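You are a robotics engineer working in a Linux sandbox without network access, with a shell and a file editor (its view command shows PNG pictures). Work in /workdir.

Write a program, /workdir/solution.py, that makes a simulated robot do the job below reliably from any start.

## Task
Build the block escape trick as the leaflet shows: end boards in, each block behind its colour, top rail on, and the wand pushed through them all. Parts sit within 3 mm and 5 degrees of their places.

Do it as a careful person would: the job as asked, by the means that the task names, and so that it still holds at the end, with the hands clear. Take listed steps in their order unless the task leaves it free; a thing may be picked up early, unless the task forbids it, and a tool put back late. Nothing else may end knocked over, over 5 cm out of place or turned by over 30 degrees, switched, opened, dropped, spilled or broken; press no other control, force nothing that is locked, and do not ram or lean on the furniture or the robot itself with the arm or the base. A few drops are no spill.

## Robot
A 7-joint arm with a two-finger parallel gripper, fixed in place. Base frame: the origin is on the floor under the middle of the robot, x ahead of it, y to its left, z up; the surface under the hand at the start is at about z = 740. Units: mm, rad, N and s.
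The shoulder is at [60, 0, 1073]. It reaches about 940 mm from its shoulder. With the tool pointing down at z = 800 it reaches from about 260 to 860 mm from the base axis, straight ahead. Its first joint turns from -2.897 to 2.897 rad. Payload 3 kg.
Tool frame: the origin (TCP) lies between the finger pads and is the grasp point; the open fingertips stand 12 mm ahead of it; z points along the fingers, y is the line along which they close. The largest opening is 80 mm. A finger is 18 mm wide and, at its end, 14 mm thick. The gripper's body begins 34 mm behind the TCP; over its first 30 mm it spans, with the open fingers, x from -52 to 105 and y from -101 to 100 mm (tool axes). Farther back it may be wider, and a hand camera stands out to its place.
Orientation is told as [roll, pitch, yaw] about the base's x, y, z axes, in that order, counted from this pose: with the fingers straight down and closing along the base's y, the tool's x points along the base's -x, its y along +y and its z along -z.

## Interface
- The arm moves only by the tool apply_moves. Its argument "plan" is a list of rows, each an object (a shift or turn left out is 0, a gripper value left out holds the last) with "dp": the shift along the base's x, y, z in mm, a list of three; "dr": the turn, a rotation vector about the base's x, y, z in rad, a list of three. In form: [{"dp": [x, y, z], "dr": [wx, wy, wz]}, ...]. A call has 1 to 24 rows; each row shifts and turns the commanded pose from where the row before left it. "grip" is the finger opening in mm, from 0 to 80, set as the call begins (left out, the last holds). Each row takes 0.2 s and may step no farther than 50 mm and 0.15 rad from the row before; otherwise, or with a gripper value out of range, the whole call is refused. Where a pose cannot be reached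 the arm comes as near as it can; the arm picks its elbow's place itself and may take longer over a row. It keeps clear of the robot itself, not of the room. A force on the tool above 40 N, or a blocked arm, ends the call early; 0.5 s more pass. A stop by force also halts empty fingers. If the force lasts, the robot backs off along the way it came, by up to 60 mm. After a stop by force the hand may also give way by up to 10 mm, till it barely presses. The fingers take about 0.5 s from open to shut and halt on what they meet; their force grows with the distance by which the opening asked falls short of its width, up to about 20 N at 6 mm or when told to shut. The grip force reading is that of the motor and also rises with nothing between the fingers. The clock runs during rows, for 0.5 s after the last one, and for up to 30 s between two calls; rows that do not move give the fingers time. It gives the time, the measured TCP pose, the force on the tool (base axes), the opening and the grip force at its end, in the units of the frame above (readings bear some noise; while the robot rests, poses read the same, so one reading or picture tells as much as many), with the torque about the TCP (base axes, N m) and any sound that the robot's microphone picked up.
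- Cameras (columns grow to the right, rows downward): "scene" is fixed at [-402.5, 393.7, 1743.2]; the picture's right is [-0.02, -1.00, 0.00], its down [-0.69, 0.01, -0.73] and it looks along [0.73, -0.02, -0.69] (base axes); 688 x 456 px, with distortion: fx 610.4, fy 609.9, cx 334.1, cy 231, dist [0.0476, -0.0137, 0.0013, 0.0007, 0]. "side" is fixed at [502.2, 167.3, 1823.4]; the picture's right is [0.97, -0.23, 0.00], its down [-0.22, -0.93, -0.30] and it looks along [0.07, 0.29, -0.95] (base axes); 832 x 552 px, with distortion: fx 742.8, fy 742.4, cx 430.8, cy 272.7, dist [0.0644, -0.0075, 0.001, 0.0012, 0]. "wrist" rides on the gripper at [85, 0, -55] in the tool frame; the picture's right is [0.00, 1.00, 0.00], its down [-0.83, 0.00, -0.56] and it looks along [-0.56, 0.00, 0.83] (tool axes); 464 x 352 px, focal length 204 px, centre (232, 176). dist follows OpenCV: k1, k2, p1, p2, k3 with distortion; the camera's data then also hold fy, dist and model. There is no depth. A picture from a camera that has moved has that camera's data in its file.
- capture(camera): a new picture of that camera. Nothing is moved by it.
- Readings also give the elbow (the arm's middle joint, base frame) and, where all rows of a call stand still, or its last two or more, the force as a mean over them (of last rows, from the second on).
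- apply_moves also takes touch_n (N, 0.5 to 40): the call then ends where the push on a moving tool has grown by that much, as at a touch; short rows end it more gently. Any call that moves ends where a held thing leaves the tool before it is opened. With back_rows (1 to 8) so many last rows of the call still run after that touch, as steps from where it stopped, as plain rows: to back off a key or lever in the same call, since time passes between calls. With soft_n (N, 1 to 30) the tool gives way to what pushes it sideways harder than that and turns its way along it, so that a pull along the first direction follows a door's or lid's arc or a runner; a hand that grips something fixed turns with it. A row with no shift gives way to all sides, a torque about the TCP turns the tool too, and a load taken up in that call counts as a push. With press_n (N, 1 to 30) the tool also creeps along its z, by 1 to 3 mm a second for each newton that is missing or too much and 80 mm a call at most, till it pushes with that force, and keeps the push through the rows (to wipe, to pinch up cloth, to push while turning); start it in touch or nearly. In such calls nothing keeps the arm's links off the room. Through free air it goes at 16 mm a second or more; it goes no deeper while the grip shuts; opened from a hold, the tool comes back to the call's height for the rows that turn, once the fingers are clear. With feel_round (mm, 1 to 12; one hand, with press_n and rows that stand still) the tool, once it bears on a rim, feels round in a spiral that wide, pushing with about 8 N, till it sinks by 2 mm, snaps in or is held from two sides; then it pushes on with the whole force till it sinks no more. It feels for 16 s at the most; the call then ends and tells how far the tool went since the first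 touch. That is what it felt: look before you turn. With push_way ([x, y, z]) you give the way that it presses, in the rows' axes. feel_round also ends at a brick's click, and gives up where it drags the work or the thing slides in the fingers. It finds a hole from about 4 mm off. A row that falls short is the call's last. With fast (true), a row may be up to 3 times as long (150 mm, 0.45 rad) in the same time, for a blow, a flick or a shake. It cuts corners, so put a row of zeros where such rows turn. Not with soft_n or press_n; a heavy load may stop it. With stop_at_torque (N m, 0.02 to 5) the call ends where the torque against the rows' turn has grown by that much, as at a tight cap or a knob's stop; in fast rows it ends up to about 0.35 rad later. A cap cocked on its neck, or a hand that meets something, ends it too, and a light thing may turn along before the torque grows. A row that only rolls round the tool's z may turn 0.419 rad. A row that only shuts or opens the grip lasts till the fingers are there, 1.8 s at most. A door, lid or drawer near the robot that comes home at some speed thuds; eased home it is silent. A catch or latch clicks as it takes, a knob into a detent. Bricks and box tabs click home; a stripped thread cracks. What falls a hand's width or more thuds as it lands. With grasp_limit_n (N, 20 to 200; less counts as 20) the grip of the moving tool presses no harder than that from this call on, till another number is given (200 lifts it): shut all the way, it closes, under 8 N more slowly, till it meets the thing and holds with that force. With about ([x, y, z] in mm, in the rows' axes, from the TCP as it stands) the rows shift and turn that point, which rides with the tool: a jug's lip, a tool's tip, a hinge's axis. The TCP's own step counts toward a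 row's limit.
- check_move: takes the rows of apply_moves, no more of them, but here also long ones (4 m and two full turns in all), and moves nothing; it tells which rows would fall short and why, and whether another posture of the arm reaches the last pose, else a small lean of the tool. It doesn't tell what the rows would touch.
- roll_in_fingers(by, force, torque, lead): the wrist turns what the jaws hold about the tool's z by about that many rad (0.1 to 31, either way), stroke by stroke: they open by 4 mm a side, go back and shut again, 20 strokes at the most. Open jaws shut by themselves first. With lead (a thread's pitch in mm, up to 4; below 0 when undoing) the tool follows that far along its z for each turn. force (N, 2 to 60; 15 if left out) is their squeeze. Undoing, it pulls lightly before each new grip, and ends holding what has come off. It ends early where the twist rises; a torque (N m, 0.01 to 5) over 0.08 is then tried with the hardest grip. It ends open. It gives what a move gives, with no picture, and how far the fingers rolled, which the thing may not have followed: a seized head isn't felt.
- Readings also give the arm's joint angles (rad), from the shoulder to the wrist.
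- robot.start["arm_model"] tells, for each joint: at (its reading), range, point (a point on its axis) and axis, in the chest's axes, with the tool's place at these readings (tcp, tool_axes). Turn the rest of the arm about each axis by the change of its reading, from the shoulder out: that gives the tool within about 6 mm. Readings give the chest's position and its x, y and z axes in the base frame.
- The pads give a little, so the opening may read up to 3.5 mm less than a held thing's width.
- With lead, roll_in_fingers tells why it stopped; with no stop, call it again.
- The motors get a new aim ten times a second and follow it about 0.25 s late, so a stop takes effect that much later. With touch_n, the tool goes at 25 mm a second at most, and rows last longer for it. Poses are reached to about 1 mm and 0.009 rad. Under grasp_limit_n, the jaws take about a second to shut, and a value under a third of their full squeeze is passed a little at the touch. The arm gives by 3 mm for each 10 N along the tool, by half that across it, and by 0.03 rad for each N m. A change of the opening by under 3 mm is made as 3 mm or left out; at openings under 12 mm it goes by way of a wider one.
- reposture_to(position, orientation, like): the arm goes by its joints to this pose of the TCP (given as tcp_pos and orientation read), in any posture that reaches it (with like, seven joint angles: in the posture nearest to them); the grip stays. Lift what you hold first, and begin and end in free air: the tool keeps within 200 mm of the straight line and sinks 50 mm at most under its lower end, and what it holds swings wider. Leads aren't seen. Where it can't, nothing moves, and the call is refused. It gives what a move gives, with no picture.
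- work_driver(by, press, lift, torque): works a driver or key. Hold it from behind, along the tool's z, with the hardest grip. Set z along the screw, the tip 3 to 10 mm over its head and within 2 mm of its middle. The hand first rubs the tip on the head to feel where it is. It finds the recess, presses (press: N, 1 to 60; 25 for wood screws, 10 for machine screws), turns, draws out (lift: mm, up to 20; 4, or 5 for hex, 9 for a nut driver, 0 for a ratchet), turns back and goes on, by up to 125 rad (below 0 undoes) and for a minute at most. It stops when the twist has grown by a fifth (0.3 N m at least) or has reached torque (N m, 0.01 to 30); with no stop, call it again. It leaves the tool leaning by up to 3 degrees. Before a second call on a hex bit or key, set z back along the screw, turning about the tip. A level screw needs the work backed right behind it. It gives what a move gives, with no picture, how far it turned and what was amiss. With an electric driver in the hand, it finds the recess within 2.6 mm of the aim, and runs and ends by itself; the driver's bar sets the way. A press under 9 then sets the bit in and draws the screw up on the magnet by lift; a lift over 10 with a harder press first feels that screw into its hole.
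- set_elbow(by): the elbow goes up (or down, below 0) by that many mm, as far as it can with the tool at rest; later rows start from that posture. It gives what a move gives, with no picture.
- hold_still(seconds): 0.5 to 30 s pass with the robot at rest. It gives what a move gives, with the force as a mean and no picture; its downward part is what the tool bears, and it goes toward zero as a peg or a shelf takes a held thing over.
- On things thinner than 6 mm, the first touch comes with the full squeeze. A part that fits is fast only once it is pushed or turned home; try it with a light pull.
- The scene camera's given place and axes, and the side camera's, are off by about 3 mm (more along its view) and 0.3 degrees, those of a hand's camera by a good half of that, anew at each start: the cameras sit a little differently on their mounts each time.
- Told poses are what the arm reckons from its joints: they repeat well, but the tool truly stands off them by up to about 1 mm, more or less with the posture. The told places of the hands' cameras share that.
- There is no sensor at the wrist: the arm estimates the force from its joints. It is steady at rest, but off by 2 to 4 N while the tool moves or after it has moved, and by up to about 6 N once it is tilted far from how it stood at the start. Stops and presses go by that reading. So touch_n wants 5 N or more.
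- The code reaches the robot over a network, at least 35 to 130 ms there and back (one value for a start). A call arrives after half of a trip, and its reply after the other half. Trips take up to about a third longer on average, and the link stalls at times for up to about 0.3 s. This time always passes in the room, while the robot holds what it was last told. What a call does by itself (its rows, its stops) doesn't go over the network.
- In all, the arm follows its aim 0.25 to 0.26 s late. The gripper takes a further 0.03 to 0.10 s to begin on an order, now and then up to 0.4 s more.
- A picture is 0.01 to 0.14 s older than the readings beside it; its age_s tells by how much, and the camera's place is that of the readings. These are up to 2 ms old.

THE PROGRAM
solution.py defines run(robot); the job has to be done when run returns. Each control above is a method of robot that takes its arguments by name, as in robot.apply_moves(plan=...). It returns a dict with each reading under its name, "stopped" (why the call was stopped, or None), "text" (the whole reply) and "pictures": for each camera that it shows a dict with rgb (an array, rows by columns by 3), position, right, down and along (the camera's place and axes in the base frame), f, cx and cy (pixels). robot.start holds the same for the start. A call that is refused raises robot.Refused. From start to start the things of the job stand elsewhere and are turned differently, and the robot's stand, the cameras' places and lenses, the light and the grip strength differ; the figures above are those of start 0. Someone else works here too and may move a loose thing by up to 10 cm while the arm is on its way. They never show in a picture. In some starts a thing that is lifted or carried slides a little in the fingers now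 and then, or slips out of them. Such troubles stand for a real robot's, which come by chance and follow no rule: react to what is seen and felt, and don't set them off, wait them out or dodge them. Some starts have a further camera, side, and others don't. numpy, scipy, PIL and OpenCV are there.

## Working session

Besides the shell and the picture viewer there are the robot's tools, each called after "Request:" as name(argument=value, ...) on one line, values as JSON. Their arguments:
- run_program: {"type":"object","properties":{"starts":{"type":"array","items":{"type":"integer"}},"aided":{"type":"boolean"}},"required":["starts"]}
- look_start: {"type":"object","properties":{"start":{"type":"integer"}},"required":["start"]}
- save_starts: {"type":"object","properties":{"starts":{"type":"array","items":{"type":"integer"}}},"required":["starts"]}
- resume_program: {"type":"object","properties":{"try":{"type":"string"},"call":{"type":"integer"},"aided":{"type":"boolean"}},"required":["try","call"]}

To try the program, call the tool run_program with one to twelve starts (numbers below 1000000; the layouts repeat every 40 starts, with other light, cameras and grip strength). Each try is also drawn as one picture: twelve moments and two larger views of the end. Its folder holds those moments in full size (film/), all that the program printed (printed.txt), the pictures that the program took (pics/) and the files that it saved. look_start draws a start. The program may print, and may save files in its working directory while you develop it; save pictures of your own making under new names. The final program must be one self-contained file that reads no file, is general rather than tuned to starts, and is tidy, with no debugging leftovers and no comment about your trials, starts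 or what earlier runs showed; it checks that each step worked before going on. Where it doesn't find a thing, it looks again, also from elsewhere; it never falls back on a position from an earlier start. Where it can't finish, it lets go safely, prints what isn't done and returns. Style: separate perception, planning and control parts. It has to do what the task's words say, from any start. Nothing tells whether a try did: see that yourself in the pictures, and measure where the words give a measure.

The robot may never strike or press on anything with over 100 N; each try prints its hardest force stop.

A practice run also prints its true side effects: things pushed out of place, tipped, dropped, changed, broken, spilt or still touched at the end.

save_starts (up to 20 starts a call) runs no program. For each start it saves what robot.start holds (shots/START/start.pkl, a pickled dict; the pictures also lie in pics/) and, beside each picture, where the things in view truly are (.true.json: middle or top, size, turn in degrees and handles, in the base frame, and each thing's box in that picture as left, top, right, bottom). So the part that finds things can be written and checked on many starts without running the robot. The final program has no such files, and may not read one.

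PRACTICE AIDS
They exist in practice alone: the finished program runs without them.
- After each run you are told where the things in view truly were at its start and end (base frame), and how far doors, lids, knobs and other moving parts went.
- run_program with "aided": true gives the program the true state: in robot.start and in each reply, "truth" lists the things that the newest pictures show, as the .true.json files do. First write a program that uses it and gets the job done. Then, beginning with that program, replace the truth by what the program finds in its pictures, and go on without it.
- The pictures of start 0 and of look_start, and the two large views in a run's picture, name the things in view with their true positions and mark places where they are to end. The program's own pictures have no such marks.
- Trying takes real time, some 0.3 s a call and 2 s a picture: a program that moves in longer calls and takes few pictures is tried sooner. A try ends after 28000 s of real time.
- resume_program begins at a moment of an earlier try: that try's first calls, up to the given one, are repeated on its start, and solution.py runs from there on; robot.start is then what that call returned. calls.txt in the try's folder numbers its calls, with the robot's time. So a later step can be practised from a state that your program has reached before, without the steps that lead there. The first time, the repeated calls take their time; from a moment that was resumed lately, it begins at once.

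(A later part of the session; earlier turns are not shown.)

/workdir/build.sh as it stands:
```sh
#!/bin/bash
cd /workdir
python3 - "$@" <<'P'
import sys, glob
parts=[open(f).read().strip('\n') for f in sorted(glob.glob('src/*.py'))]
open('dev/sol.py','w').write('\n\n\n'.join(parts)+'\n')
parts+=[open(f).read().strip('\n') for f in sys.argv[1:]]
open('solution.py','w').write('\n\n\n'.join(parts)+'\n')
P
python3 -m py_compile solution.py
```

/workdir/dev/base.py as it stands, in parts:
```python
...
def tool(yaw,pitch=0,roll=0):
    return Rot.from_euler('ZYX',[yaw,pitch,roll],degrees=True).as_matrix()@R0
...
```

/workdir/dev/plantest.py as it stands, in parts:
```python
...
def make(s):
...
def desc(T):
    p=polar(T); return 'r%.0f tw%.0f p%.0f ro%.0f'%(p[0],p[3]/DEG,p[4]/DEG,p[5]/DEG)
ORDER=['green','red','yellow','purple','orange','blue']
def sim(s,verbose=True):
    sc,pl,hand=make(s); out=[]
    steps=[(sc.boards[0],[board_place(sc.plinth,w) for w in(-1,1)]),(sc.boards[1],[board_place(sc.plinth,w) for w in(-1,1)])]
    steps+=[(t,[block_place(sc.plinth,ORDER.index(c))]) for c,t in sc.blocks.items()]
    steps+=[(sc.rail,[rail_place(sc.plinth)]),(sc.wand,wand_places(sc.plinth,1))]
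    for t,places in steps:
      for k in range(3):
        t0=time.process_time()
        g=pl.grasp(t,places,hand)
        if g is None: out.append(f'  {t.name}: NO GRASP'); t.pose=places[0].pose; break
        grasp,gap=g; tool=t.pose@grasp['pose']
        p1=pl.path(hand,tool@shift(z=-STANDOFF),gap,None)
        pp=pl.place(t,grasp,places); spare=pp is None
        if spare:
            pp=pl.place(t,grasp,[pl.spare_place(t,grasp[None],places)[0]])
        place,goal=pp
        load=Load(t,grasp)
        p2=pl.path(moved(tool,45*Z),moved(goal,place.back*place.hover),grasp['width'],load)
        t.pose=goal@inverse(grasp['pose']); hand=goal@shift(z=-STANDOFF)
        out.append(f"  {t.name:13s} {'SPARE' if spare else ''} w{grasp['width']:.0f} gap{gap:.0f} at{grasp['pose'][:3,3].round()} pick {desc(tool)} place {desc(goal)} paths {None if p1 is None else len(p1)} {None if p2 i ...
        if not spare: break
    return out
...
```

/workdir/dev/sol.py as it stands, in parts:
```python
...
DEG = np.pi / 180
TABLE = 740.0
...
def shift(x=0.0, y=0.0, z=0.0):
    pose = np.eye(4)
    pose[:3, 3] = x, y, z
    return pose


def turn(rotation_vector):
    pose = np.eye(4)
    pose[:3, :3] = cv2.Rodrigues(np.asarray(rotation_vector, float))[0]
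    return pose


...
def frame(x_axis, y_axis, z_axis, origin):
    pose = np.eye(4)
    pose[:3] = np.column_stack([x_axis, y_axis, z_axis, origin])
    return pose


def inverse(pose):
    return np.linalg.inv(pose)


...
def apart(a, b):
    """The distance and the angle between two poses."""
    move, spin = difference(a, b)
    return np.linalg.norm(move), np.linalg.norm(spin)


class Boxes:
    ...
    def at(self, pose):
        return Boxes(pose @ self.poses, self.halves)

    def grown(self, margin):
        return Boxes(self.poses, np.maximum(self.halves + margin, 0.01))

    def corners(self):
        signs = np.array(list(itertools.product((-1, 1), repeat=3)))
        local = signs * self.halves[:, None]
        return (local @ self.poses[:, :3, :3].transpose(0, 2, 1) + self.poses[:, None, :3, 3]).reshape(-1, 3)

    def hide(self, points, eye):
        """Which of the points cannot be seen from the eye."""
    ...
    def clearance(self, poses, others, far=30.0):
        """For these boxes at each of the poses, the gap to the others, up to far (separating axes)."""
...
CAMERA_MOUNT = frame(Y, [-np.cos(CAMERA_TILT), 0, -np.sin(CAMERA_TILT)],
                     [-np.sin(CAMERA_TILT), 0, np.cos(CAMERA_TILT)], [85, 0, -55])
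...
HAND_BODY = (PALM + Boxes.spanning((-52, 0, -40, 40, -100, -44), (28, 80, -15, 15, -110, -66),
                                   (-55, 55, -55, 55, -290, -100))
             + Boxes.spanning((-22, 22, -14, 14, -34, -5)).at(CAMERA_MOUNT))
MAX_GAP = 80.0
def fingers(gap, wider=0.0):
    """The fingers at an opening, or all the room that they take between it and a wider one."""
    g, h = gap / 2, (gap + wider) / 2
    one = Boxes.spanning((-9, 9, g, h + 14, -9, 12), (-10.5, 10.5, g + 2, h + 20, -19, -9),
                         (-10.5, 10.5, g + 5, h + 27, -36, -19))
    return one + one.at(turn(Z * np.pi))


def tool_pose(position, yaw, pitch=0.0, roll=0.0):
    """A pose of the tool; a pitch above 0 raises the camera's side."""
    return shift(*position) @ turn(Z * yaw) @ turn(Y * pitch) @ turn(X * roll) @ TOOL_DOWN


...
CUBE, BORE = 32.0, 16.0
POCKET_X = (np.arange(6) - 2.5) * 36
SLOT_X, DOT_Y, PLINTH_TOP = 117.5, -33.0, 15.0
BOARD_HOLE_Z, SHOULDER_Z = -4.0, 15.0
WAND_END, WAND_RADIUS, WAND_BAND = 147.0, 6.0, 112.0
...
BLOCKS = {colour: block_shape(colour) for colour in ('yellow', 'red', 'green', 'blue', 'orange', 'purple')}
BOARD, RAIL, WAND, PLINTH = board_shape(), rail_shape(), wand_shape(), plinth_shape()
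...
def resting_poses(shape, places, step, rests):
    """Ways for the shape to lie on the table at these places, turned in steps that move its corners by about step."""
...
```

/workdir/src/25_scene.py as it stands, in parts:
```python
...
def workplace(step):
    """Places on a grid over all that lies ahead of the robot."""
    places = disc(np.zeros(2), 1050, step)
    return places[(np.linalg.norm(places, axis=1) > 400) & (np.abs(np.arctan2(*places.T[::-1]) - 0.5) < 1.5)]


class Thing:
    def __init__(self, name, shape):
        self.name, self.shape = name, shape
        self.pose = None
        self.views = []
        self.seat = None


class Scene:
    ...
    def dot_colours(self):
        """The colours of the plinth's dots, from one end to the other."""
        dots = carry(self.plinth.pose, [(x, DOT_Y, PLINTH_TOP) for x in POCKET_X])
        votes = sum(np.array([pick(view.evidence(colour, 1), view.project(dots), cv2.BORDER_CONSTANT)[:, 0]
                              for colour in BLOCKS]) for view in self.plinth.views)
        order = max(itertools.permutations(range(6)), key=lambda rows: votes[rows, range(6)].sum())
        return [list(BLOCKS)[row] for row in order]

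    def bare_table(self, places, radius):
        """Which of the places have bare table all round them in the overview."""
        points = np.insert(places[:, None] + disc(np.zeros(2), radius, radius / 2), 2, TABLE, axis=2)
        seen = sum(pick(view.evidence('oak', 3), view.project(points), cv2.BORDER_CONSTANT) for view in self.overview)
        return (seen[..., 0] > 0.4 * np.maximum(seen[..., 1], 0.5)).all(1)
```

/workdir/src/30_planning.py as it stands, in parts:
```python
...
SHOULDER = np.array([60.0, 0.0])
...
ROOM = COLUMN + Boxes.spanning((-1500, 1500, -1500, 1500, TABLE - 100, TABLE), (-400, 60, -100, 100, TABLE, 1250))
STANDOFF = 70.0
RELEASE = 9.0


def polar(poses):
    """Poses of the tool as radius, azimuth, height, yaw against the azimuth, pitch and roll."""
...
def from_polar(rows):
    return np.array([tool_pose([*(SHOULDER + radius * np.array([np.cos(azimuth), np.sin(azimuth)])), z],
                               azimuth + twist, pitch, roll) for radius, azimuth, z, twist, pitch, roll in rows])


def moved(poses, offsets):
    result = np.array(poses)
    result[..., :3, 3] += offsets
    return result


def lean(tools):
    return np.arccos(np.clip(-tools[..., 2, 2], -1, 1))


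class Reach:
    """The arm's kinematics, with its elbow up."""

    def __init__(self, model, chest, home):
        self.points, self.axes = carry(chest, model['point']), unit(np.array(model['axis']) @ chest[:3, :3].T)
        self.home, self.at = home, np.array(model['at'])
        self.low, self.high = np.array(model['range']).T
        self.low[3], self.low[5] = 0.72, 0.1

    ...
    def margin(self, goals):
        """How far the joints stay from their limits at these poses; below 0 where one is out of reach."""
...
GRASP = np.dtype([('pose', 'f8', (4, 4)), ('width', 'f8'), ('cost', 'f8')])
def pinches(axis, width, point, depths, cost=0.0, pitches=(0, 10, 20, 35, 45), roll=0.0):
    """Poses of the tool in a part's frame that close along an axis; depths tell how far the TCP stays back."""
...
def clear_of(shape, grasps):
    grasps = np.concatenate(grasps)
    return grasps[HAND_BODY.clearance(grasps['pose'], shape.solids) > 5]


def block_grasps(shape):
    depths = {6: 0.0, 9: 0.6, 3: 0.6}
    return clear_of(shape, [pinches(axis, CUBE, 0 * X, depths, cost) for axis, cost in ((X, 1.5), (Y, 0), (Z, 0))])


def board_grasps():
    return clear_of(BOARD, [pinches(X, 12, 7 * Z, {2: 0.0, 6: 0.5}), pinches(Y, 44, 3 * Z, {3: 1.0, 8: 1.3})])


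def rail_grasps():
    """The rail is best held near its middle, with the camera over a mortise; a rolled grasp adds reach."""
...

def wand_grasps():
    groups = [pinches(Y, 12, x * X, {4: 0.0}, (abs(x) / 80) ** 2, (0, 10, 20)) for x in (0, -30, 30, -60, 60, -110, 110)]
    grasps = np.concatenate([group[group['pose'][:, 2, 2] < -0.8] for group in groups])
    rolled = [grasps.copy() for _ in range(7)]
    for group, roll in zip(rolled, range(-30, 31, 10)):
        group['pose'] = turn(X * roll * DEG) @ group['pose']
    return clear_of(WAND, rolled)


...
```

```bash
cd /workdir
python3 - <<'E'
s=open('src/30_planning.py').read()
s=s.replace("self.low[3], self.low[5] = 0.72, 0.1","self.low[3], self.high[3], self.low[5] = 0.72, 3.0, 0.1")
s=s.replace("STANDOFF = 70.0\nRELEASE = 9.0\n","STANDOFF, LIFT, RELEASE = 70.0, 45.0, 9.0\nCRUISE = TABLE + 125\nMOST_LEAN = 57 * DEG\n")
s=s.replace('''class Reach:''','''def effort(starts, goals):
    """A small cost of going from poses to others, by which a plan that is under way is kept."""
    change = np.abs(polar(goals) - polar(starts))
    return 0.1 * change[..., 3] + 0.5 * (change @ (1, 600, 1, 100, 100, 100) > 25)


class Reach:''')
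a=s.index('def wand_grasps():')
s=s[:a]+'''def wand_grasps(offsets, rolls, price):
    groups = [pinches(Y, 12, way * x * X, {4: 0.0}, price * x ** 2, (0, 10, 20, 30)) for x in offsets for way in (-1, 1)]
    grasps = np.concatenate([group[group['pose'][:, 2, 2] < -0.8] for group in groups])
    rolled = [grasps.copy() for _ in rolls]
    for group, roll in zip(rolled, rolls):
        group['pose'] = turn(X * roll * DEG) @ group['pose']
    return clear_of(WAND, rolled)


GRASPS = {BOARD: board_grasps(), RAIL: rail_grasps(), WAND: wand_grasps((5, 30, 60, 110), range(-30, 31, 10), 80 ** -2),
          **{shape: block_grasps(shape) for shape in BLOCKS.values()}}
PUSHING_GRASPS = wand_grasps((30, 60, 90, 115, 130, 139, 143, 146), range(-20, 21, 10), 0)


class Load:
    """A thing in the hand, and the grasp that holds it."""

    def __init__(self, thing, grasp):
        self.thing, self.grasp = thing, grasp.copy()


def body(gap, load):
    """The hand and what it holds, in the tool frame."""
    hand = HAND_BODY + fingers(gap)
    return hand + load.thing.shape.solids.at(inverse(load.grasp['pose'])) if load else hand


class Place:
    """Where a part is to be let go: a pose in the frame of an anchor, or of the base without one.

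    The part comes in straight from hover mm back, and is between the walls that take it for the last entry mm.
    """

    def __init__(self, anchor, local, hover, entry, back=Z, cost=0.0):
        self.anchor, self.local, self.local_back = anchor, local, back
        self.hover, self.entry, self.cost = hover, entry, cost

    @property
    def pose(self):
        return self.anchor.pose @ self.local if self.anchor else self.local

    @property
    def back(self):
        return self.anchor.pose[:3, :3] @ self.local_back if self.anchor else self.local_back


BLOCK_Z, BOARD_Z = PLINTH_TOP + 12, PLINTH_TOP + 16.5
RAIL_Z = BOARD_Z + SHOULDER_Z + 6
WAND_HOME = shift(z=BLOCK_Z - (BORE / 2 - WAND_RADIUS))


def assign_places(scene):
    """Gives each part its places on the plinth, and returns the parts in the leaflet's steps."""
    plinth, colours = scene.plinth, scene.dot_colours()
    slots = [Place(plinth, shift(way * SLOT_X, 0, BOARD_Z), hover=45, entry=12) for way in (-1, 1)]
    for board in scene.boards:
        board.places = slots
    for x, colour in zip(POCKET_X, colours):
        scene.blocks[colour].places = [Place(plinth, shift(x, 0, BLOCK_Z), hover=48, entry=4)]
    scene.rail.places = [Place(plinth, shift(z=RAIL_Z), hover=28, entry=13.5)]
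    scene.wand.places = [Place(plinth, shift(way * out, 0, BLOCK_Z), hover=SLOT_X + 28 + WAND_END - out,
                               entry=SLOT_X + 6 + WAND_END - out, back=way * X, cost=out / 40 - 0.5 * way)
                         for way in (-1, 1) for out in (93, 123, 153, 183)]
    blocks = list(scene.blocks.values())
    return [scene.boards, blocks[:3], blocks[3:], [scene.rail], [scene.wand]]


class Planner:
    def __init__(self, scene, reach):
        self.scene, self.reach = scene, reach
        self.failed = []

    def obstacles(self, *without):
        """The room and the things in it; those that are only roughly known are taken as larger."""
        rough = (self.scene.basket, self.scene.leaflet)
        bulky = sum((t.shape.solids.at(t.pose).grown(5) for t in rough if t.pose is not None), ROOM)
        return bulky + self.scene.solids(*rough, *without)

    def strain(self, stops, widths, wider, obstacles):
        """How awkward each row of tool poses is for the hand and the arm; infinite where it cannot be done."""
        count = stops.shape[1]
        cost = 2.5 * lean(stops[:, 0]) + 3 * lean(stops[:, 0]) ** 2
        for pose in self.failed:
            cost += 2.0 * (np.abs((stops[:, 0] - pose) * (60, 60, 60, 1)).max((1, 2)) < 8)

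        def charge(chosen, measure, least, ample, price):
            chosen = chosen & np.isfinite(cost)
            if chosen.any():
                room = measure(stops[chosen].reshape(-1, 4, 4)).reshape(-1, count).min(1)
                lack = np.maximum(ample - room, 0) / (ample - least)
                cost[chosen] += np.where(room < least, np.inf, price * (lack + 2 * lack ** 4))

        for width in np.unique(widths):
            charge(widths == width, lambda poses: fingers(width, wider).clearance(poses, obstacles, 4.0), 0, 4, 1.2)
        charge(True, lambda poses: HAND_BODY.clearance(poses, obstacles, 10.0), 1, 10, 1.2)
        charge(True, self.reach.margin, 0, 0.15, 0.6)
        return cost

    def picking(self, thing, pose, grasps):
        """The cost of each grasp on a thing that lies at a pose, and the best opening for it."""
        tools = pose @ grasps['pose']
        stops = np.stack([tools @ shift(z=-back) for back in (0, 25, STANDOFF)] + [moved(tools, LIFT * Z)], 1)
        obstacles, wider = self.obstacles(thing), np.array([14, 9, 6])
        costs = np.array([self.strain(stops, grasps['width'], w, obstacles) + 0.1 * (14 - w) for w in wider])
        return costs.min(0) + grasps['cost'], grasps['width'] + wider[costs.argmin(0)]

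    def is_free(self, thing, place):
        scene, solids = self.scene, thing.shape.solids
        seated = [part for part in scene.parts if part.seat is not None and part is not thing]
        return (all(part.seat is not place for part in seated)
                and solids.clearance(place.pose, scene.solids(thing, *seated, *scene.furniture))[0] > 0
                and solids.clearance(moved(place.pose, place.back * place.hover), self.obstacles(thing))[0] > 3)

    def placing(self, thing, places, grasps):
        """For each grasp: the least cost of letting the thing go at one of the places, which, and the tool's pose."""
        obstacles, symmetries = self.obstacles(thing), np.array(thing.shape.symmetries)
        best, which, goals = np.full(len(grasps), np.inf), np.zeros(len(grasps), int), np.zeros((len(grasps), 4, 4))
        for index, place in enumerate(places):
            tools = place.pose @ symmetries[:, None] @ grasps['pose']
            way, grasp = np.nonzero(lean(tools) < (33 * DEG if thing.shape is WAND else MOST_LEAN))
            if not len(way) or not self.is_free(thing, place):
                continue
            tools = tools[way, grasp]
            hovers = moved(tools, place.back * place.hover)
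            stops = np.stack([tools, (tools + hovers) / 2, hovers, moved(hovers, LIFT * Z), tools @ shift(z=-STANDOFF)], 1)
            cost = (self.strain(stops, grasps['width'][grasp], RELEASE, obstacles) + place.cost
                    + effort(thing.pose @ grasps['pose'][grasp], hovers))
            for k in np.nonzero(np.isfinite(cost))[0]:
                if cost[k] < best[grasp[k]]:
                    best[grasp[k]], which[grasp[k]], goals[grasp[k]] = cost[k], index, tools[k]
        return best, which, goals

    def good_grasps(self, thing, pose, grasps, hand):
        """Those of the grasps that can be made on the thing at a pose, the easiest first, with costs and openings."""
        grasps = grasps[lean(pose @ grasps['pose']) < MOST_LEAN]
        cost, gaps = self.picking(thing, pose, grasps)
        cost += effort(hand, pose @ grasps['pose'] @ shift(z=-STANDOFF))
        order = np.argsort(cost)[:min(np.isfinite(cost).sum(), 240)]
        return grasps[order], cost[order], gaps[order]

    def grasp(self, thing, hand, direct=True, indirect=True):
        """The grasp and the opening by which to take a part to its place or, failing that, to a spare place."""
        grasps, cost, gaps = self.good_grasps(thing, thing.pose, GRASPS[thing.shape], hand)
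        if direct and len(grasps):
            total = cost + self.placing(thing, thing.places, grasps)[0]
            if np.isfinite(total.min()):
                return grasps[total.argmin()], gaps[total.argmin()]
        spare = self.spare_place(thing, grasps, cost) if indirect and len(grasps) else None
        return spare and (grasps[spare[1]], gaps[spare[1]])

    def hindrance(self, thing, hand):
        """A loose part that keeps the thing from being taken to its place, and that can be moved itself."""
        loose = [p for p in self.scene.parts if p.seat is None and p.pose is not None and p is not thing]
        for part in sorted(loose, key=lambda p: apart(p.pose, thing.pose)[0]):
            pose, part.pose = part.pose, None
            helps = self.grasp(thing, hand)
            part.pose = pose
            if helps and self.grasp(part, hand, direct=False):
                return part
        return None

    def spare_poses(self, thing):
        """Ways to set a thing down on bare table, those that are near and have room first."""
        shape, places = thing.shape, workplace(45)
        places = places[np.abs(np.linalg.norm(places - SHOULDER, axis=1) - 530) < 150]
        poses = resting_poses(shape, places[self.scene.bare_table(places, 50)], shape.radius / 4, shape.rests)
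        ends = poses[:, None, :2, 3] + shape.solids.corners()[[0, 7]] @ poses[:, :2, :3].transpose(0, 2, 1)
        poses = poses[self.scene.bare_table(ends.reshape(-1, 2), 25).reshape(-1, 2).all(1)]
        room = shape.solids.clearance(poses, self.scene.solids(thing), 60.0)
        cost = np.linalg.norm(poses[:, :2, 3] - thing.pose[:2, 3], axis=1) - 6 * room
        return poses[[k for k in np.argsort(cost) if room[k] > 25]]

    def spare_place(self, thing, grasps, costs):
        """A place on the table from which the part can go on to its own, and which of the grasps serves it best."""
        onward = GRASPS[thing.shape].copy()
        onward['cost'] += self.placing(thing, thing.places, onward)[0]
        onward = onward[np.argsort(onward['cost'])[:min(np.isfinite(onward['cost']).sum(), 80)]]
        poses = self.spare_poses(thing)
        poses = poses[(lean(poses[:, None] @ onward['pose']) < MOST_LEAN).any(1)]
        found = []
        for pose in poses[:90]:
            place = Place(None, pose, hover=LIFT, entry=0)
            cost = costs + self.placing(thing, [place], grasps)[0]
            if np.isfinite(cost.min()):
                usable = onward[lean(pose @ onward['pose']) < MOST_LEAN]
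                total = cost.min() + self.picking(thing, pose, usable)[0].min()
                found += [(total, place, cost.argmin())] if np.isfinite(total) else []
            if len(found) == 8:
                break
        return min(found, key=lambda f: f[0])[1:] if found else None

    def place(self, load, places):
        """At which of the places to let go of the load, and the tool's pose there."""
        cost, which, goals = self.placing(load.thing, places, load.grasp[None])
        return (places[which[0]], goals[0]) if np.isfinite(cost[0]) else None

    def stroke(self, wand, hand):
        """For the wand that is part way in: a grasp on its free end, the opening, and the shift to push it by."""
        plinth = self.scene.plinth.pose
        way_home = plinth[:3, 0] * ((plinth @ WAND_HOME - wand.pose)[:3, 3] @ plinth[:3, 0])
        grasps, cost, gaps = self.good_grasps(wand, wand.pose, PUSHING_GRASPS, hand)
        options = []
        for share in np.linspace(1, 0.2, 5) if len(grasps) else ():
            tools = moved(wand.pose @ grasps['pose'], share * way_home)
            stops = np.stack([tools, moved(tools, -share * way_home / 2), tools @ shift(z=-STANDOFF)], 1)
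            total = cost + self.strain(stops, grasps['width'], RELEASE, self.obstacles(wand)) + 8 * np.sqrt(1 - share)
            options += [(total.min(), total.argmin(), share)] if np.isfinite(total.min()) else []
        if not options:
            return None
        _, best, share = min(options)
        return grasps[best], gaps[best], share * way_home

    def viewpoint(self, target, distance, yaw, slant, load):
        """A pose from which the camera sees the target well, about from that distance, side and slant."""
        options = np.array(list(itertools.product(np.arange(-170, 181, 10) * DEG, (-10, 0, 12, 25), (1, 1.3, 1.7, 2.3))))
        towards = np.array([-np.sin(25 * DEG), 0, np.cos(25 * DEG)])
        tools = np.array([tool_pose(target, yaw + side, pitch * DEG)
                          @ shift(*(-CAMERA_MOUNT[:3, 3] - towards * distance * scale)) for side, pitch, scale in options])
        cost = np.abs(options[:, 0]) + 2 * np.abs((25 - options[:, 1]) * DEG - slant) + 2 * options[:, 2]
        obstacles = self.obstacles(load and load.thing)
        tall = self.scene.solids(*self.scene.parts, self.scene.plinth, self.scene.block_tray, self.scene.wand_tray)
        cost += 3 * tall.hide((tools @ CAMERA_MOUNT)[:, :3, 3], np.asarray(target, float))
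        fine = (body(MAX_GAP, load).clearance(tools, obstacles) > 20) & (self.reach.margin(tools) > 0.08)
        fine &= tools[:, 2, 3] > CRUISE - 25
        return tools[fine][cost[fine].argmin()] if fine.any() else None

    def path(self, start, goal, gap, load):
        """Poses that lead from one to another, over and round the things between, or None."""
        a, b = polar(start), polar(goal)
        routes = [[a, b]] if apart(start, goal)[0] < 60 or min(a[2], b[2]) > CRUISE else []
        for rise, (inner, outer) in itertools.product((-30, 0, 40, 90, 160), ((0, 999), (400, 640), (400, 500))):
            top = max(a[2], b[2], CRUISE + rise) + max(rise, 0) / 2
            routes.append([a, *([np.clip(end[0], inner, outer), end[1], top, *end[3:]] for end in (a, b)), b])
        obstacles, hand = self.obstacles(load and load.thing), body(gap, load)
        least = min(6, hand.clearance([start, goal], obstacles).min() - 1)
        rated = []
        for route in routes:
            rows = [a]
            for p, q in zip(np.array(route), np.array(route[1:])):
                run = np.linalg.norm((q - p)[:3] * (1, max(p[0], q[0]), 1))
                spin = np.linalg.norm([(q - p)[1] + (q - p)[3], *(q - p)[4:]])
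                rows += list(np.linspace(p, q, int(np.ceil(max(run / 36, spin / 0.13))) + 1)[1:])
            poses = from_polar(rows + [b] * (len(rows) == 1))
            room = hand.clearance(poses, obstacles, 28.0)
            if room.min() > least:
                low = np.maximum(CRUISE - poses[:, 2, 3], 0) / 30
                rated.append((len(poses) + low.sum() + 6 * (((28 - room) / 14) ** 2).sum(), poses))
        for _, poses in sorted(rated, key=lambda r: r[0]):
            if len(poses) < 3 or self.reach.margin(poses[1:-1]).min() > -0.02:
                return poses[1:]
        return None
'''
open('src/30_planning.py','w').write(s)
s=open('src/25_scene.py').read()
s=s.replace("""        self.views = []
        self.seat = None""","""        self.views, self.places = [], []
        self.seat = None""")
open('src/25_scene.py','w').write(s)
s=open('dev/plantest.py').read()
a=s.index('def sim(')
s=s[:a]+'''def sim(s,setup=None):
    sc,pl,hand=make(s); out=[]
    sc.dot_colours=lambda:ORDER
    steps=assign_places(sc)
    if setup: setup(sc)
    def move(t,hand,direct=True):
        t0=time.process_time()
        g=pl.grasp(t,hand,direct)
        if g is None: return None
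        grasp,gap=g; tool=t.pose@grasp['pose']
        p1=pl.path(hand,tool@shift(z=-STANDOFF),gap,None)
        load=Load(t,grasp)
        pp=pl.place(load,t.places) if direct else None; spare=pp is None
        if spare: pp=pl.place(load,[pl.spare_place(t,grasp[None],0)[0]])
        place,goal=pp
        p2=pl.path(moved(tool,45*Z),moved(goal,place.back*place.hover),grasp['width'],load)
        t.pose=place.pose; t.seat=None if spare else place
        out.append(f"  {t.name:13s} {'SPARE' if spare else ''} w{grasp['width']:.0f} gap{gap:.0f} at{grasp['pose'][:3,3].round()} pick {desc(tool)} place {desc(goal)} {place.local[0,3]:.0f} paths {None if p1 is None else len(p1)} {None if p2 is None else len(p2)} t={time.process_time()-t0:.1f}")
        return goal@shift(z=-STANDOFF)
    for step in steps:
        step=[t for t in step if t.seat is None]
        while step:
            t=step[0] if len(step)==1 else next((t for t in step if pl.grasp(t,hand,indirect=False)),step[0])
            step.remove(t)
            for k in range(4):
                h=move(t,hand)
                if h is None:
                    o=pl.hindrance(t,hand)
                    if o is None: out.append(f'  {t.name}: NO GRASP'); t.seat=t.places[0]; t.pose=t.seat.pose; break
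                    out.append('  HINDRANCE '+o.name); h=move(o,hand,False)
                hand=h
                if t.seat: break
            else: out.append('  LOOP '+t.name)
    t=sc.wand; t.pose=moved(t.pose,-2*Z)
    for k in range(5):
        r=pl.stroke(t,hand)
        if r is None: out.append('  wand NO STROKE'); break
        grasp,gap,sh=r; tool=t.pose@grasp['pose']; p1=pl.path(hand,tool@shift(z=-STANDOFF),gap,None)
        t.pose=moved(t.pose,sh); hand=moved(tool,sh)@shift(z=-STANDOFF); o=(inverse(sc.plinth.pose)@t.pose)[0,3]
        out.append(f"     wand stroke gap{gap:.0f} at{grasp['pose'][:3,3].round()} {desc(tool)} to {o:.0f} path {None if p1 is None else len(p1)}")
        if abs(o)<0.5: break
    return out
if __name__=='__main__':
    for s in map(int,sys.argv[1:]):
        print(s); print('\\n'.join(sim(s)),flush=True)
'''
open('dev/plantest.py','w').write(s)
E
./build.sh && cd dev && time (python3 plantest.py $(seq 0 19) > /tmp/p1.txt 2>&1 & python3 plantest.py $(seq 20 39) > /tmp/p2.txt 2>&1; wait); cat /tmp/p1.txt /tmp/p2.txt | awk '/^[0-9]/{s=$1} /None|SPARE|NO |Error|File|HIND|LOOP/{print s,$0}' | cut -c1-150;  cat /tmp/p1.txt /tmp/p2.txt | awk '/^[0-9]/{s=$1} /wand|rail/{print s,$0}' | grep -E '^(0|1|11|14|20|22|23|26|28|35) '| cut -c1-150
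```

```text
0   top rail: NO GRASP
1   green block   SPARE w32 gap46 at[0. 0. 6.] pick r636 tw136 p0 ro0 place r541 tw127 p-0 ro0 435 paths 17 13 t=2.4
9   red block     SPARE w32 gap46 at[0. 0. 6.] pick r657 tw161 p-0 ro0 place r535 tw150 p0 ro0 165 paths 16 8 t=2.4
11   end board     SPARE w12 gap26 at[ 0. -1.  9.] pick r858 tw167 p35 ro0 place r617 tw116 p35 ro0 120 paths 12 12 t=2.5
16   red block     SPARE w32 gap46 at[0. 0. 6.] pick r568 tw-2 p0 ro0 place r417 tw38 p0 ro0 390 paths 9 11 t=2.1
22   purple block  SPARE w32 gap46 at[ 0. -2.  6.] pick r690 tw108 p-20 ro0 place r547 tw113 p-20 ro0 210 paths 17 9 t=2.0
22   top rail: NO GRASP
37   HINDRANCE purple block
37   purple block  SPARE w32 gap38 at[-0.  0.  9.] pick r579 tw60 p0 ro0 place r480 tw58 p0 ro0 435 paths 10 8 t=2.2
0   top rail: NO GRASP
0   wand           w12 gap18 at[-30.  -1.   4.] pick r814 tw-67 p-0 ro10 place r410 tw23 p0 ro20 153 paths 16 23 t=1.9
0      wand stroke gap26 at[143.   1.   4.] r309 tw31 p0 ro10 to 31 path 6
0      wand stroke gap26 at[146.   0.   4.] r415 tw23 p0 ro-0 to -0 path 2
1   top rail       w38 gap52 at[55.  0.  6.] pick r743 tw113 p0 ro0 place r476 tw84 p0 ro0 0 paths 11 11 t=2.1
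1   wand           w12 gap26 at[-60.   1.   4.] pick r658 tw106 p0 ro10 place r538 tw62 p0 ro0 93 paths 7 21 t=9.9
1      wand stroke gap26 at[147.   0.   4.] r584 tw54 p10 ro0 to 0 path 4
11   top rail       w39 gap53 at[-55.  -0.   5.] pick r799 tw-84 p0 ro4 place r632 tw-90 p0 ro4 0 paths 27 10 t=2.1
11   wand           w12 gap26 at[60.  0.  4.] pick r770 tw-75 p0 ro0 place r666 tw-72 p-0 ro0 93 paths 11 13 t=3.3
11      wand stroke gap26 at[147.   0.   4.] r698 tw-65 p10 ro0 to -0 path 4
14   top rail       w38 gap52 at[-0.  0.  6.] pick r786 tw-60 p0 ro0 place r510 tw14 p-0 ro-0 0 paths 15 16 t=2.1
14   wand           w12 gap26 at[5. 1. 4.] pick r746 tw-58 p0 ro-10 place r341 tw22 p0 ro30 -183 paths 15 20 t=4.6
14      wand stroke gap26 at[-30.  -1.   4.] r309 tw24 p0 ro10 to -146 path 3
14      wand stroke gap26 at[-60.  -1.   4.] r315 tw23 p0 ro10 to -117 path 1
14      wand stroke gap26 at[-146.   -1.    4.] r264 tw29 p0 ro20 to -23 path 5
14      wand stroke gap26 at[-147.   -1.    4.] r348 tw19 p-10 ro10 to -9 path 2
14      wand stroke gap26 at[-146.    0.    4.] r362 tw20 p-0 ro-0 to 0 path 2
20   top rail       w40 gap46 at[-55.  -2.   8.] pick r820 tw-76 p-0 ro12 place r556 tw-39 p0 ro12 0 paths 35 15 t=1.7
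20   wand           w12 gap26 at[-60.   0.   4.] pick r773 tw-76 p0 ro0 place r485 tw-46 p0 ro-0 -93 paths 13 27 t=3.1
20      wand stroke gap26 at[-146.    0.    4.] r430 tw-55 p0 ro-0 to 0 path 4
22   top rail: NO GRASP
22   wand           w12 gap18 at[-6. -1.  4.] pick r830 tw-68 p-10 ro10 place r582 tw-78 p-10 ro0 -153 paths 8 23 t=1.4
22      wand stroke gap26 at[-147.    0.    4.] r570 tw-92 p-10 ro0 to -0 path 6
23   top rail       w38 gap52 at[-55.   0.   6.] pick r763 tw-79 p0 ro0 place r496 tw-1 p0 ro0 0 paths 15 16 t=2.3
23   wand           w12 gap26 at[5. 1. 4.] pick r729 tw-74 p0 ro-10 place r373 tw-2 p0 ro-30 183 paths 15 21 t=5.0
23      wand stroke gap26 at[59.  0.  4.] r309 tw-2 p10 ro-0 to 146 path 7
23      wand stroke gap26 at[114.   0.   4.] r291 tw-2 p10 ro-0 to 88 path 2
23      wand stroke gap26 at[139.  -1.   4.] r324 tw-2 p0 ro-10 to 18 path 2
23      wand stroke gap26 at[146.   0.   4.] r388 tw-2 p0 ro0 to 0 path 2
26   top rail       w40 gap46 at[-67.  -2.   8.] pick r838 tw-69 p-10 ro12 place r542 tw7 p-10 ro12 0 paths 16 16 t=1.9
26   wand           w12 gap18 at[-6. -1.  4.] pick r818 tw-66 p-10 ro10 place r452 tw7 p-10 ro10 153 paths 16 22 t=2.2
26      wand stroke gap26 at[143.   1.   4.] r317 tw12 p0 ro10 to 31 path 6
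26      wand stroke gap26 at[146.   0.   4.] r434 tw9 p0 ro0 to 0 path 2
28   top rail       w38 gap52 at[55.  0.  6.] pick r725 tw110 p0 ro0 place r560 tw190 p0 ro0 0 paths 15 19 t=2.2
28   wand           w12 gap26 at[-30.   1.   4.] pick r653 tw104 p0 ro10 place r358 tw16 p0 ro30 -183 paths 18 17 t=5.0
28      wand stroke gap26 at[-30.  -1.   4.] r301 tw19 p-0 ro10 to -146 path 5
28      wand stroke gap26 at[-60.  -1.   4.] r307 tw19 p-0 ro10 to -117 path 1
28      wand stroke gap26 at[-130.   -1.    4.] r269 tw22 p0 ro20 to -47 path 5
28      wand stroke gap26 at[-146.   -1.    4.] r320 tw18 p-0 ro10 to -9 path 2
28      wand stroke gap26 at[-146.    0.    4.] r355 tw16 p0 ro-0 to 0 path 2
35   top rail       w38 gap52 at[-55.   0.   6.] pick r720 tw-68 p0 ro0 place r408 tw-24 p0 ro0 0 paths 15 16 t=2.1
35   wand           w12 gap26 at[5. 1. 4.] pick r702 tw-62 p-0 ro-10 place r301 tw-34 p-0 ro-30 183 paths 16 30 t=4.8
35      wand stroke gap26 at[30. -1.  4.] r273 tw-38 p0 ro-20 to 146 path 2
35      wand stroke gap26 at[60. -1.  4.] r278 tw-37 p0 ro-20 to 117 path 1
35      wand stroke gap26 at[115.  -1.   4.] r258 tw-41 p0 ro-20 to 70 path 2
35      wand stroke gap26 at[146.  -1.   4.] r270 tw-39 p0 ro-20 to 28 path 1
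35      wand stroke gap26 at[146.  -1.   4.] r304 tw-34 p0 ro-10 to 6 path 2
real	5m13.424s
user	9m36.805s
sys	0m26.183s
```

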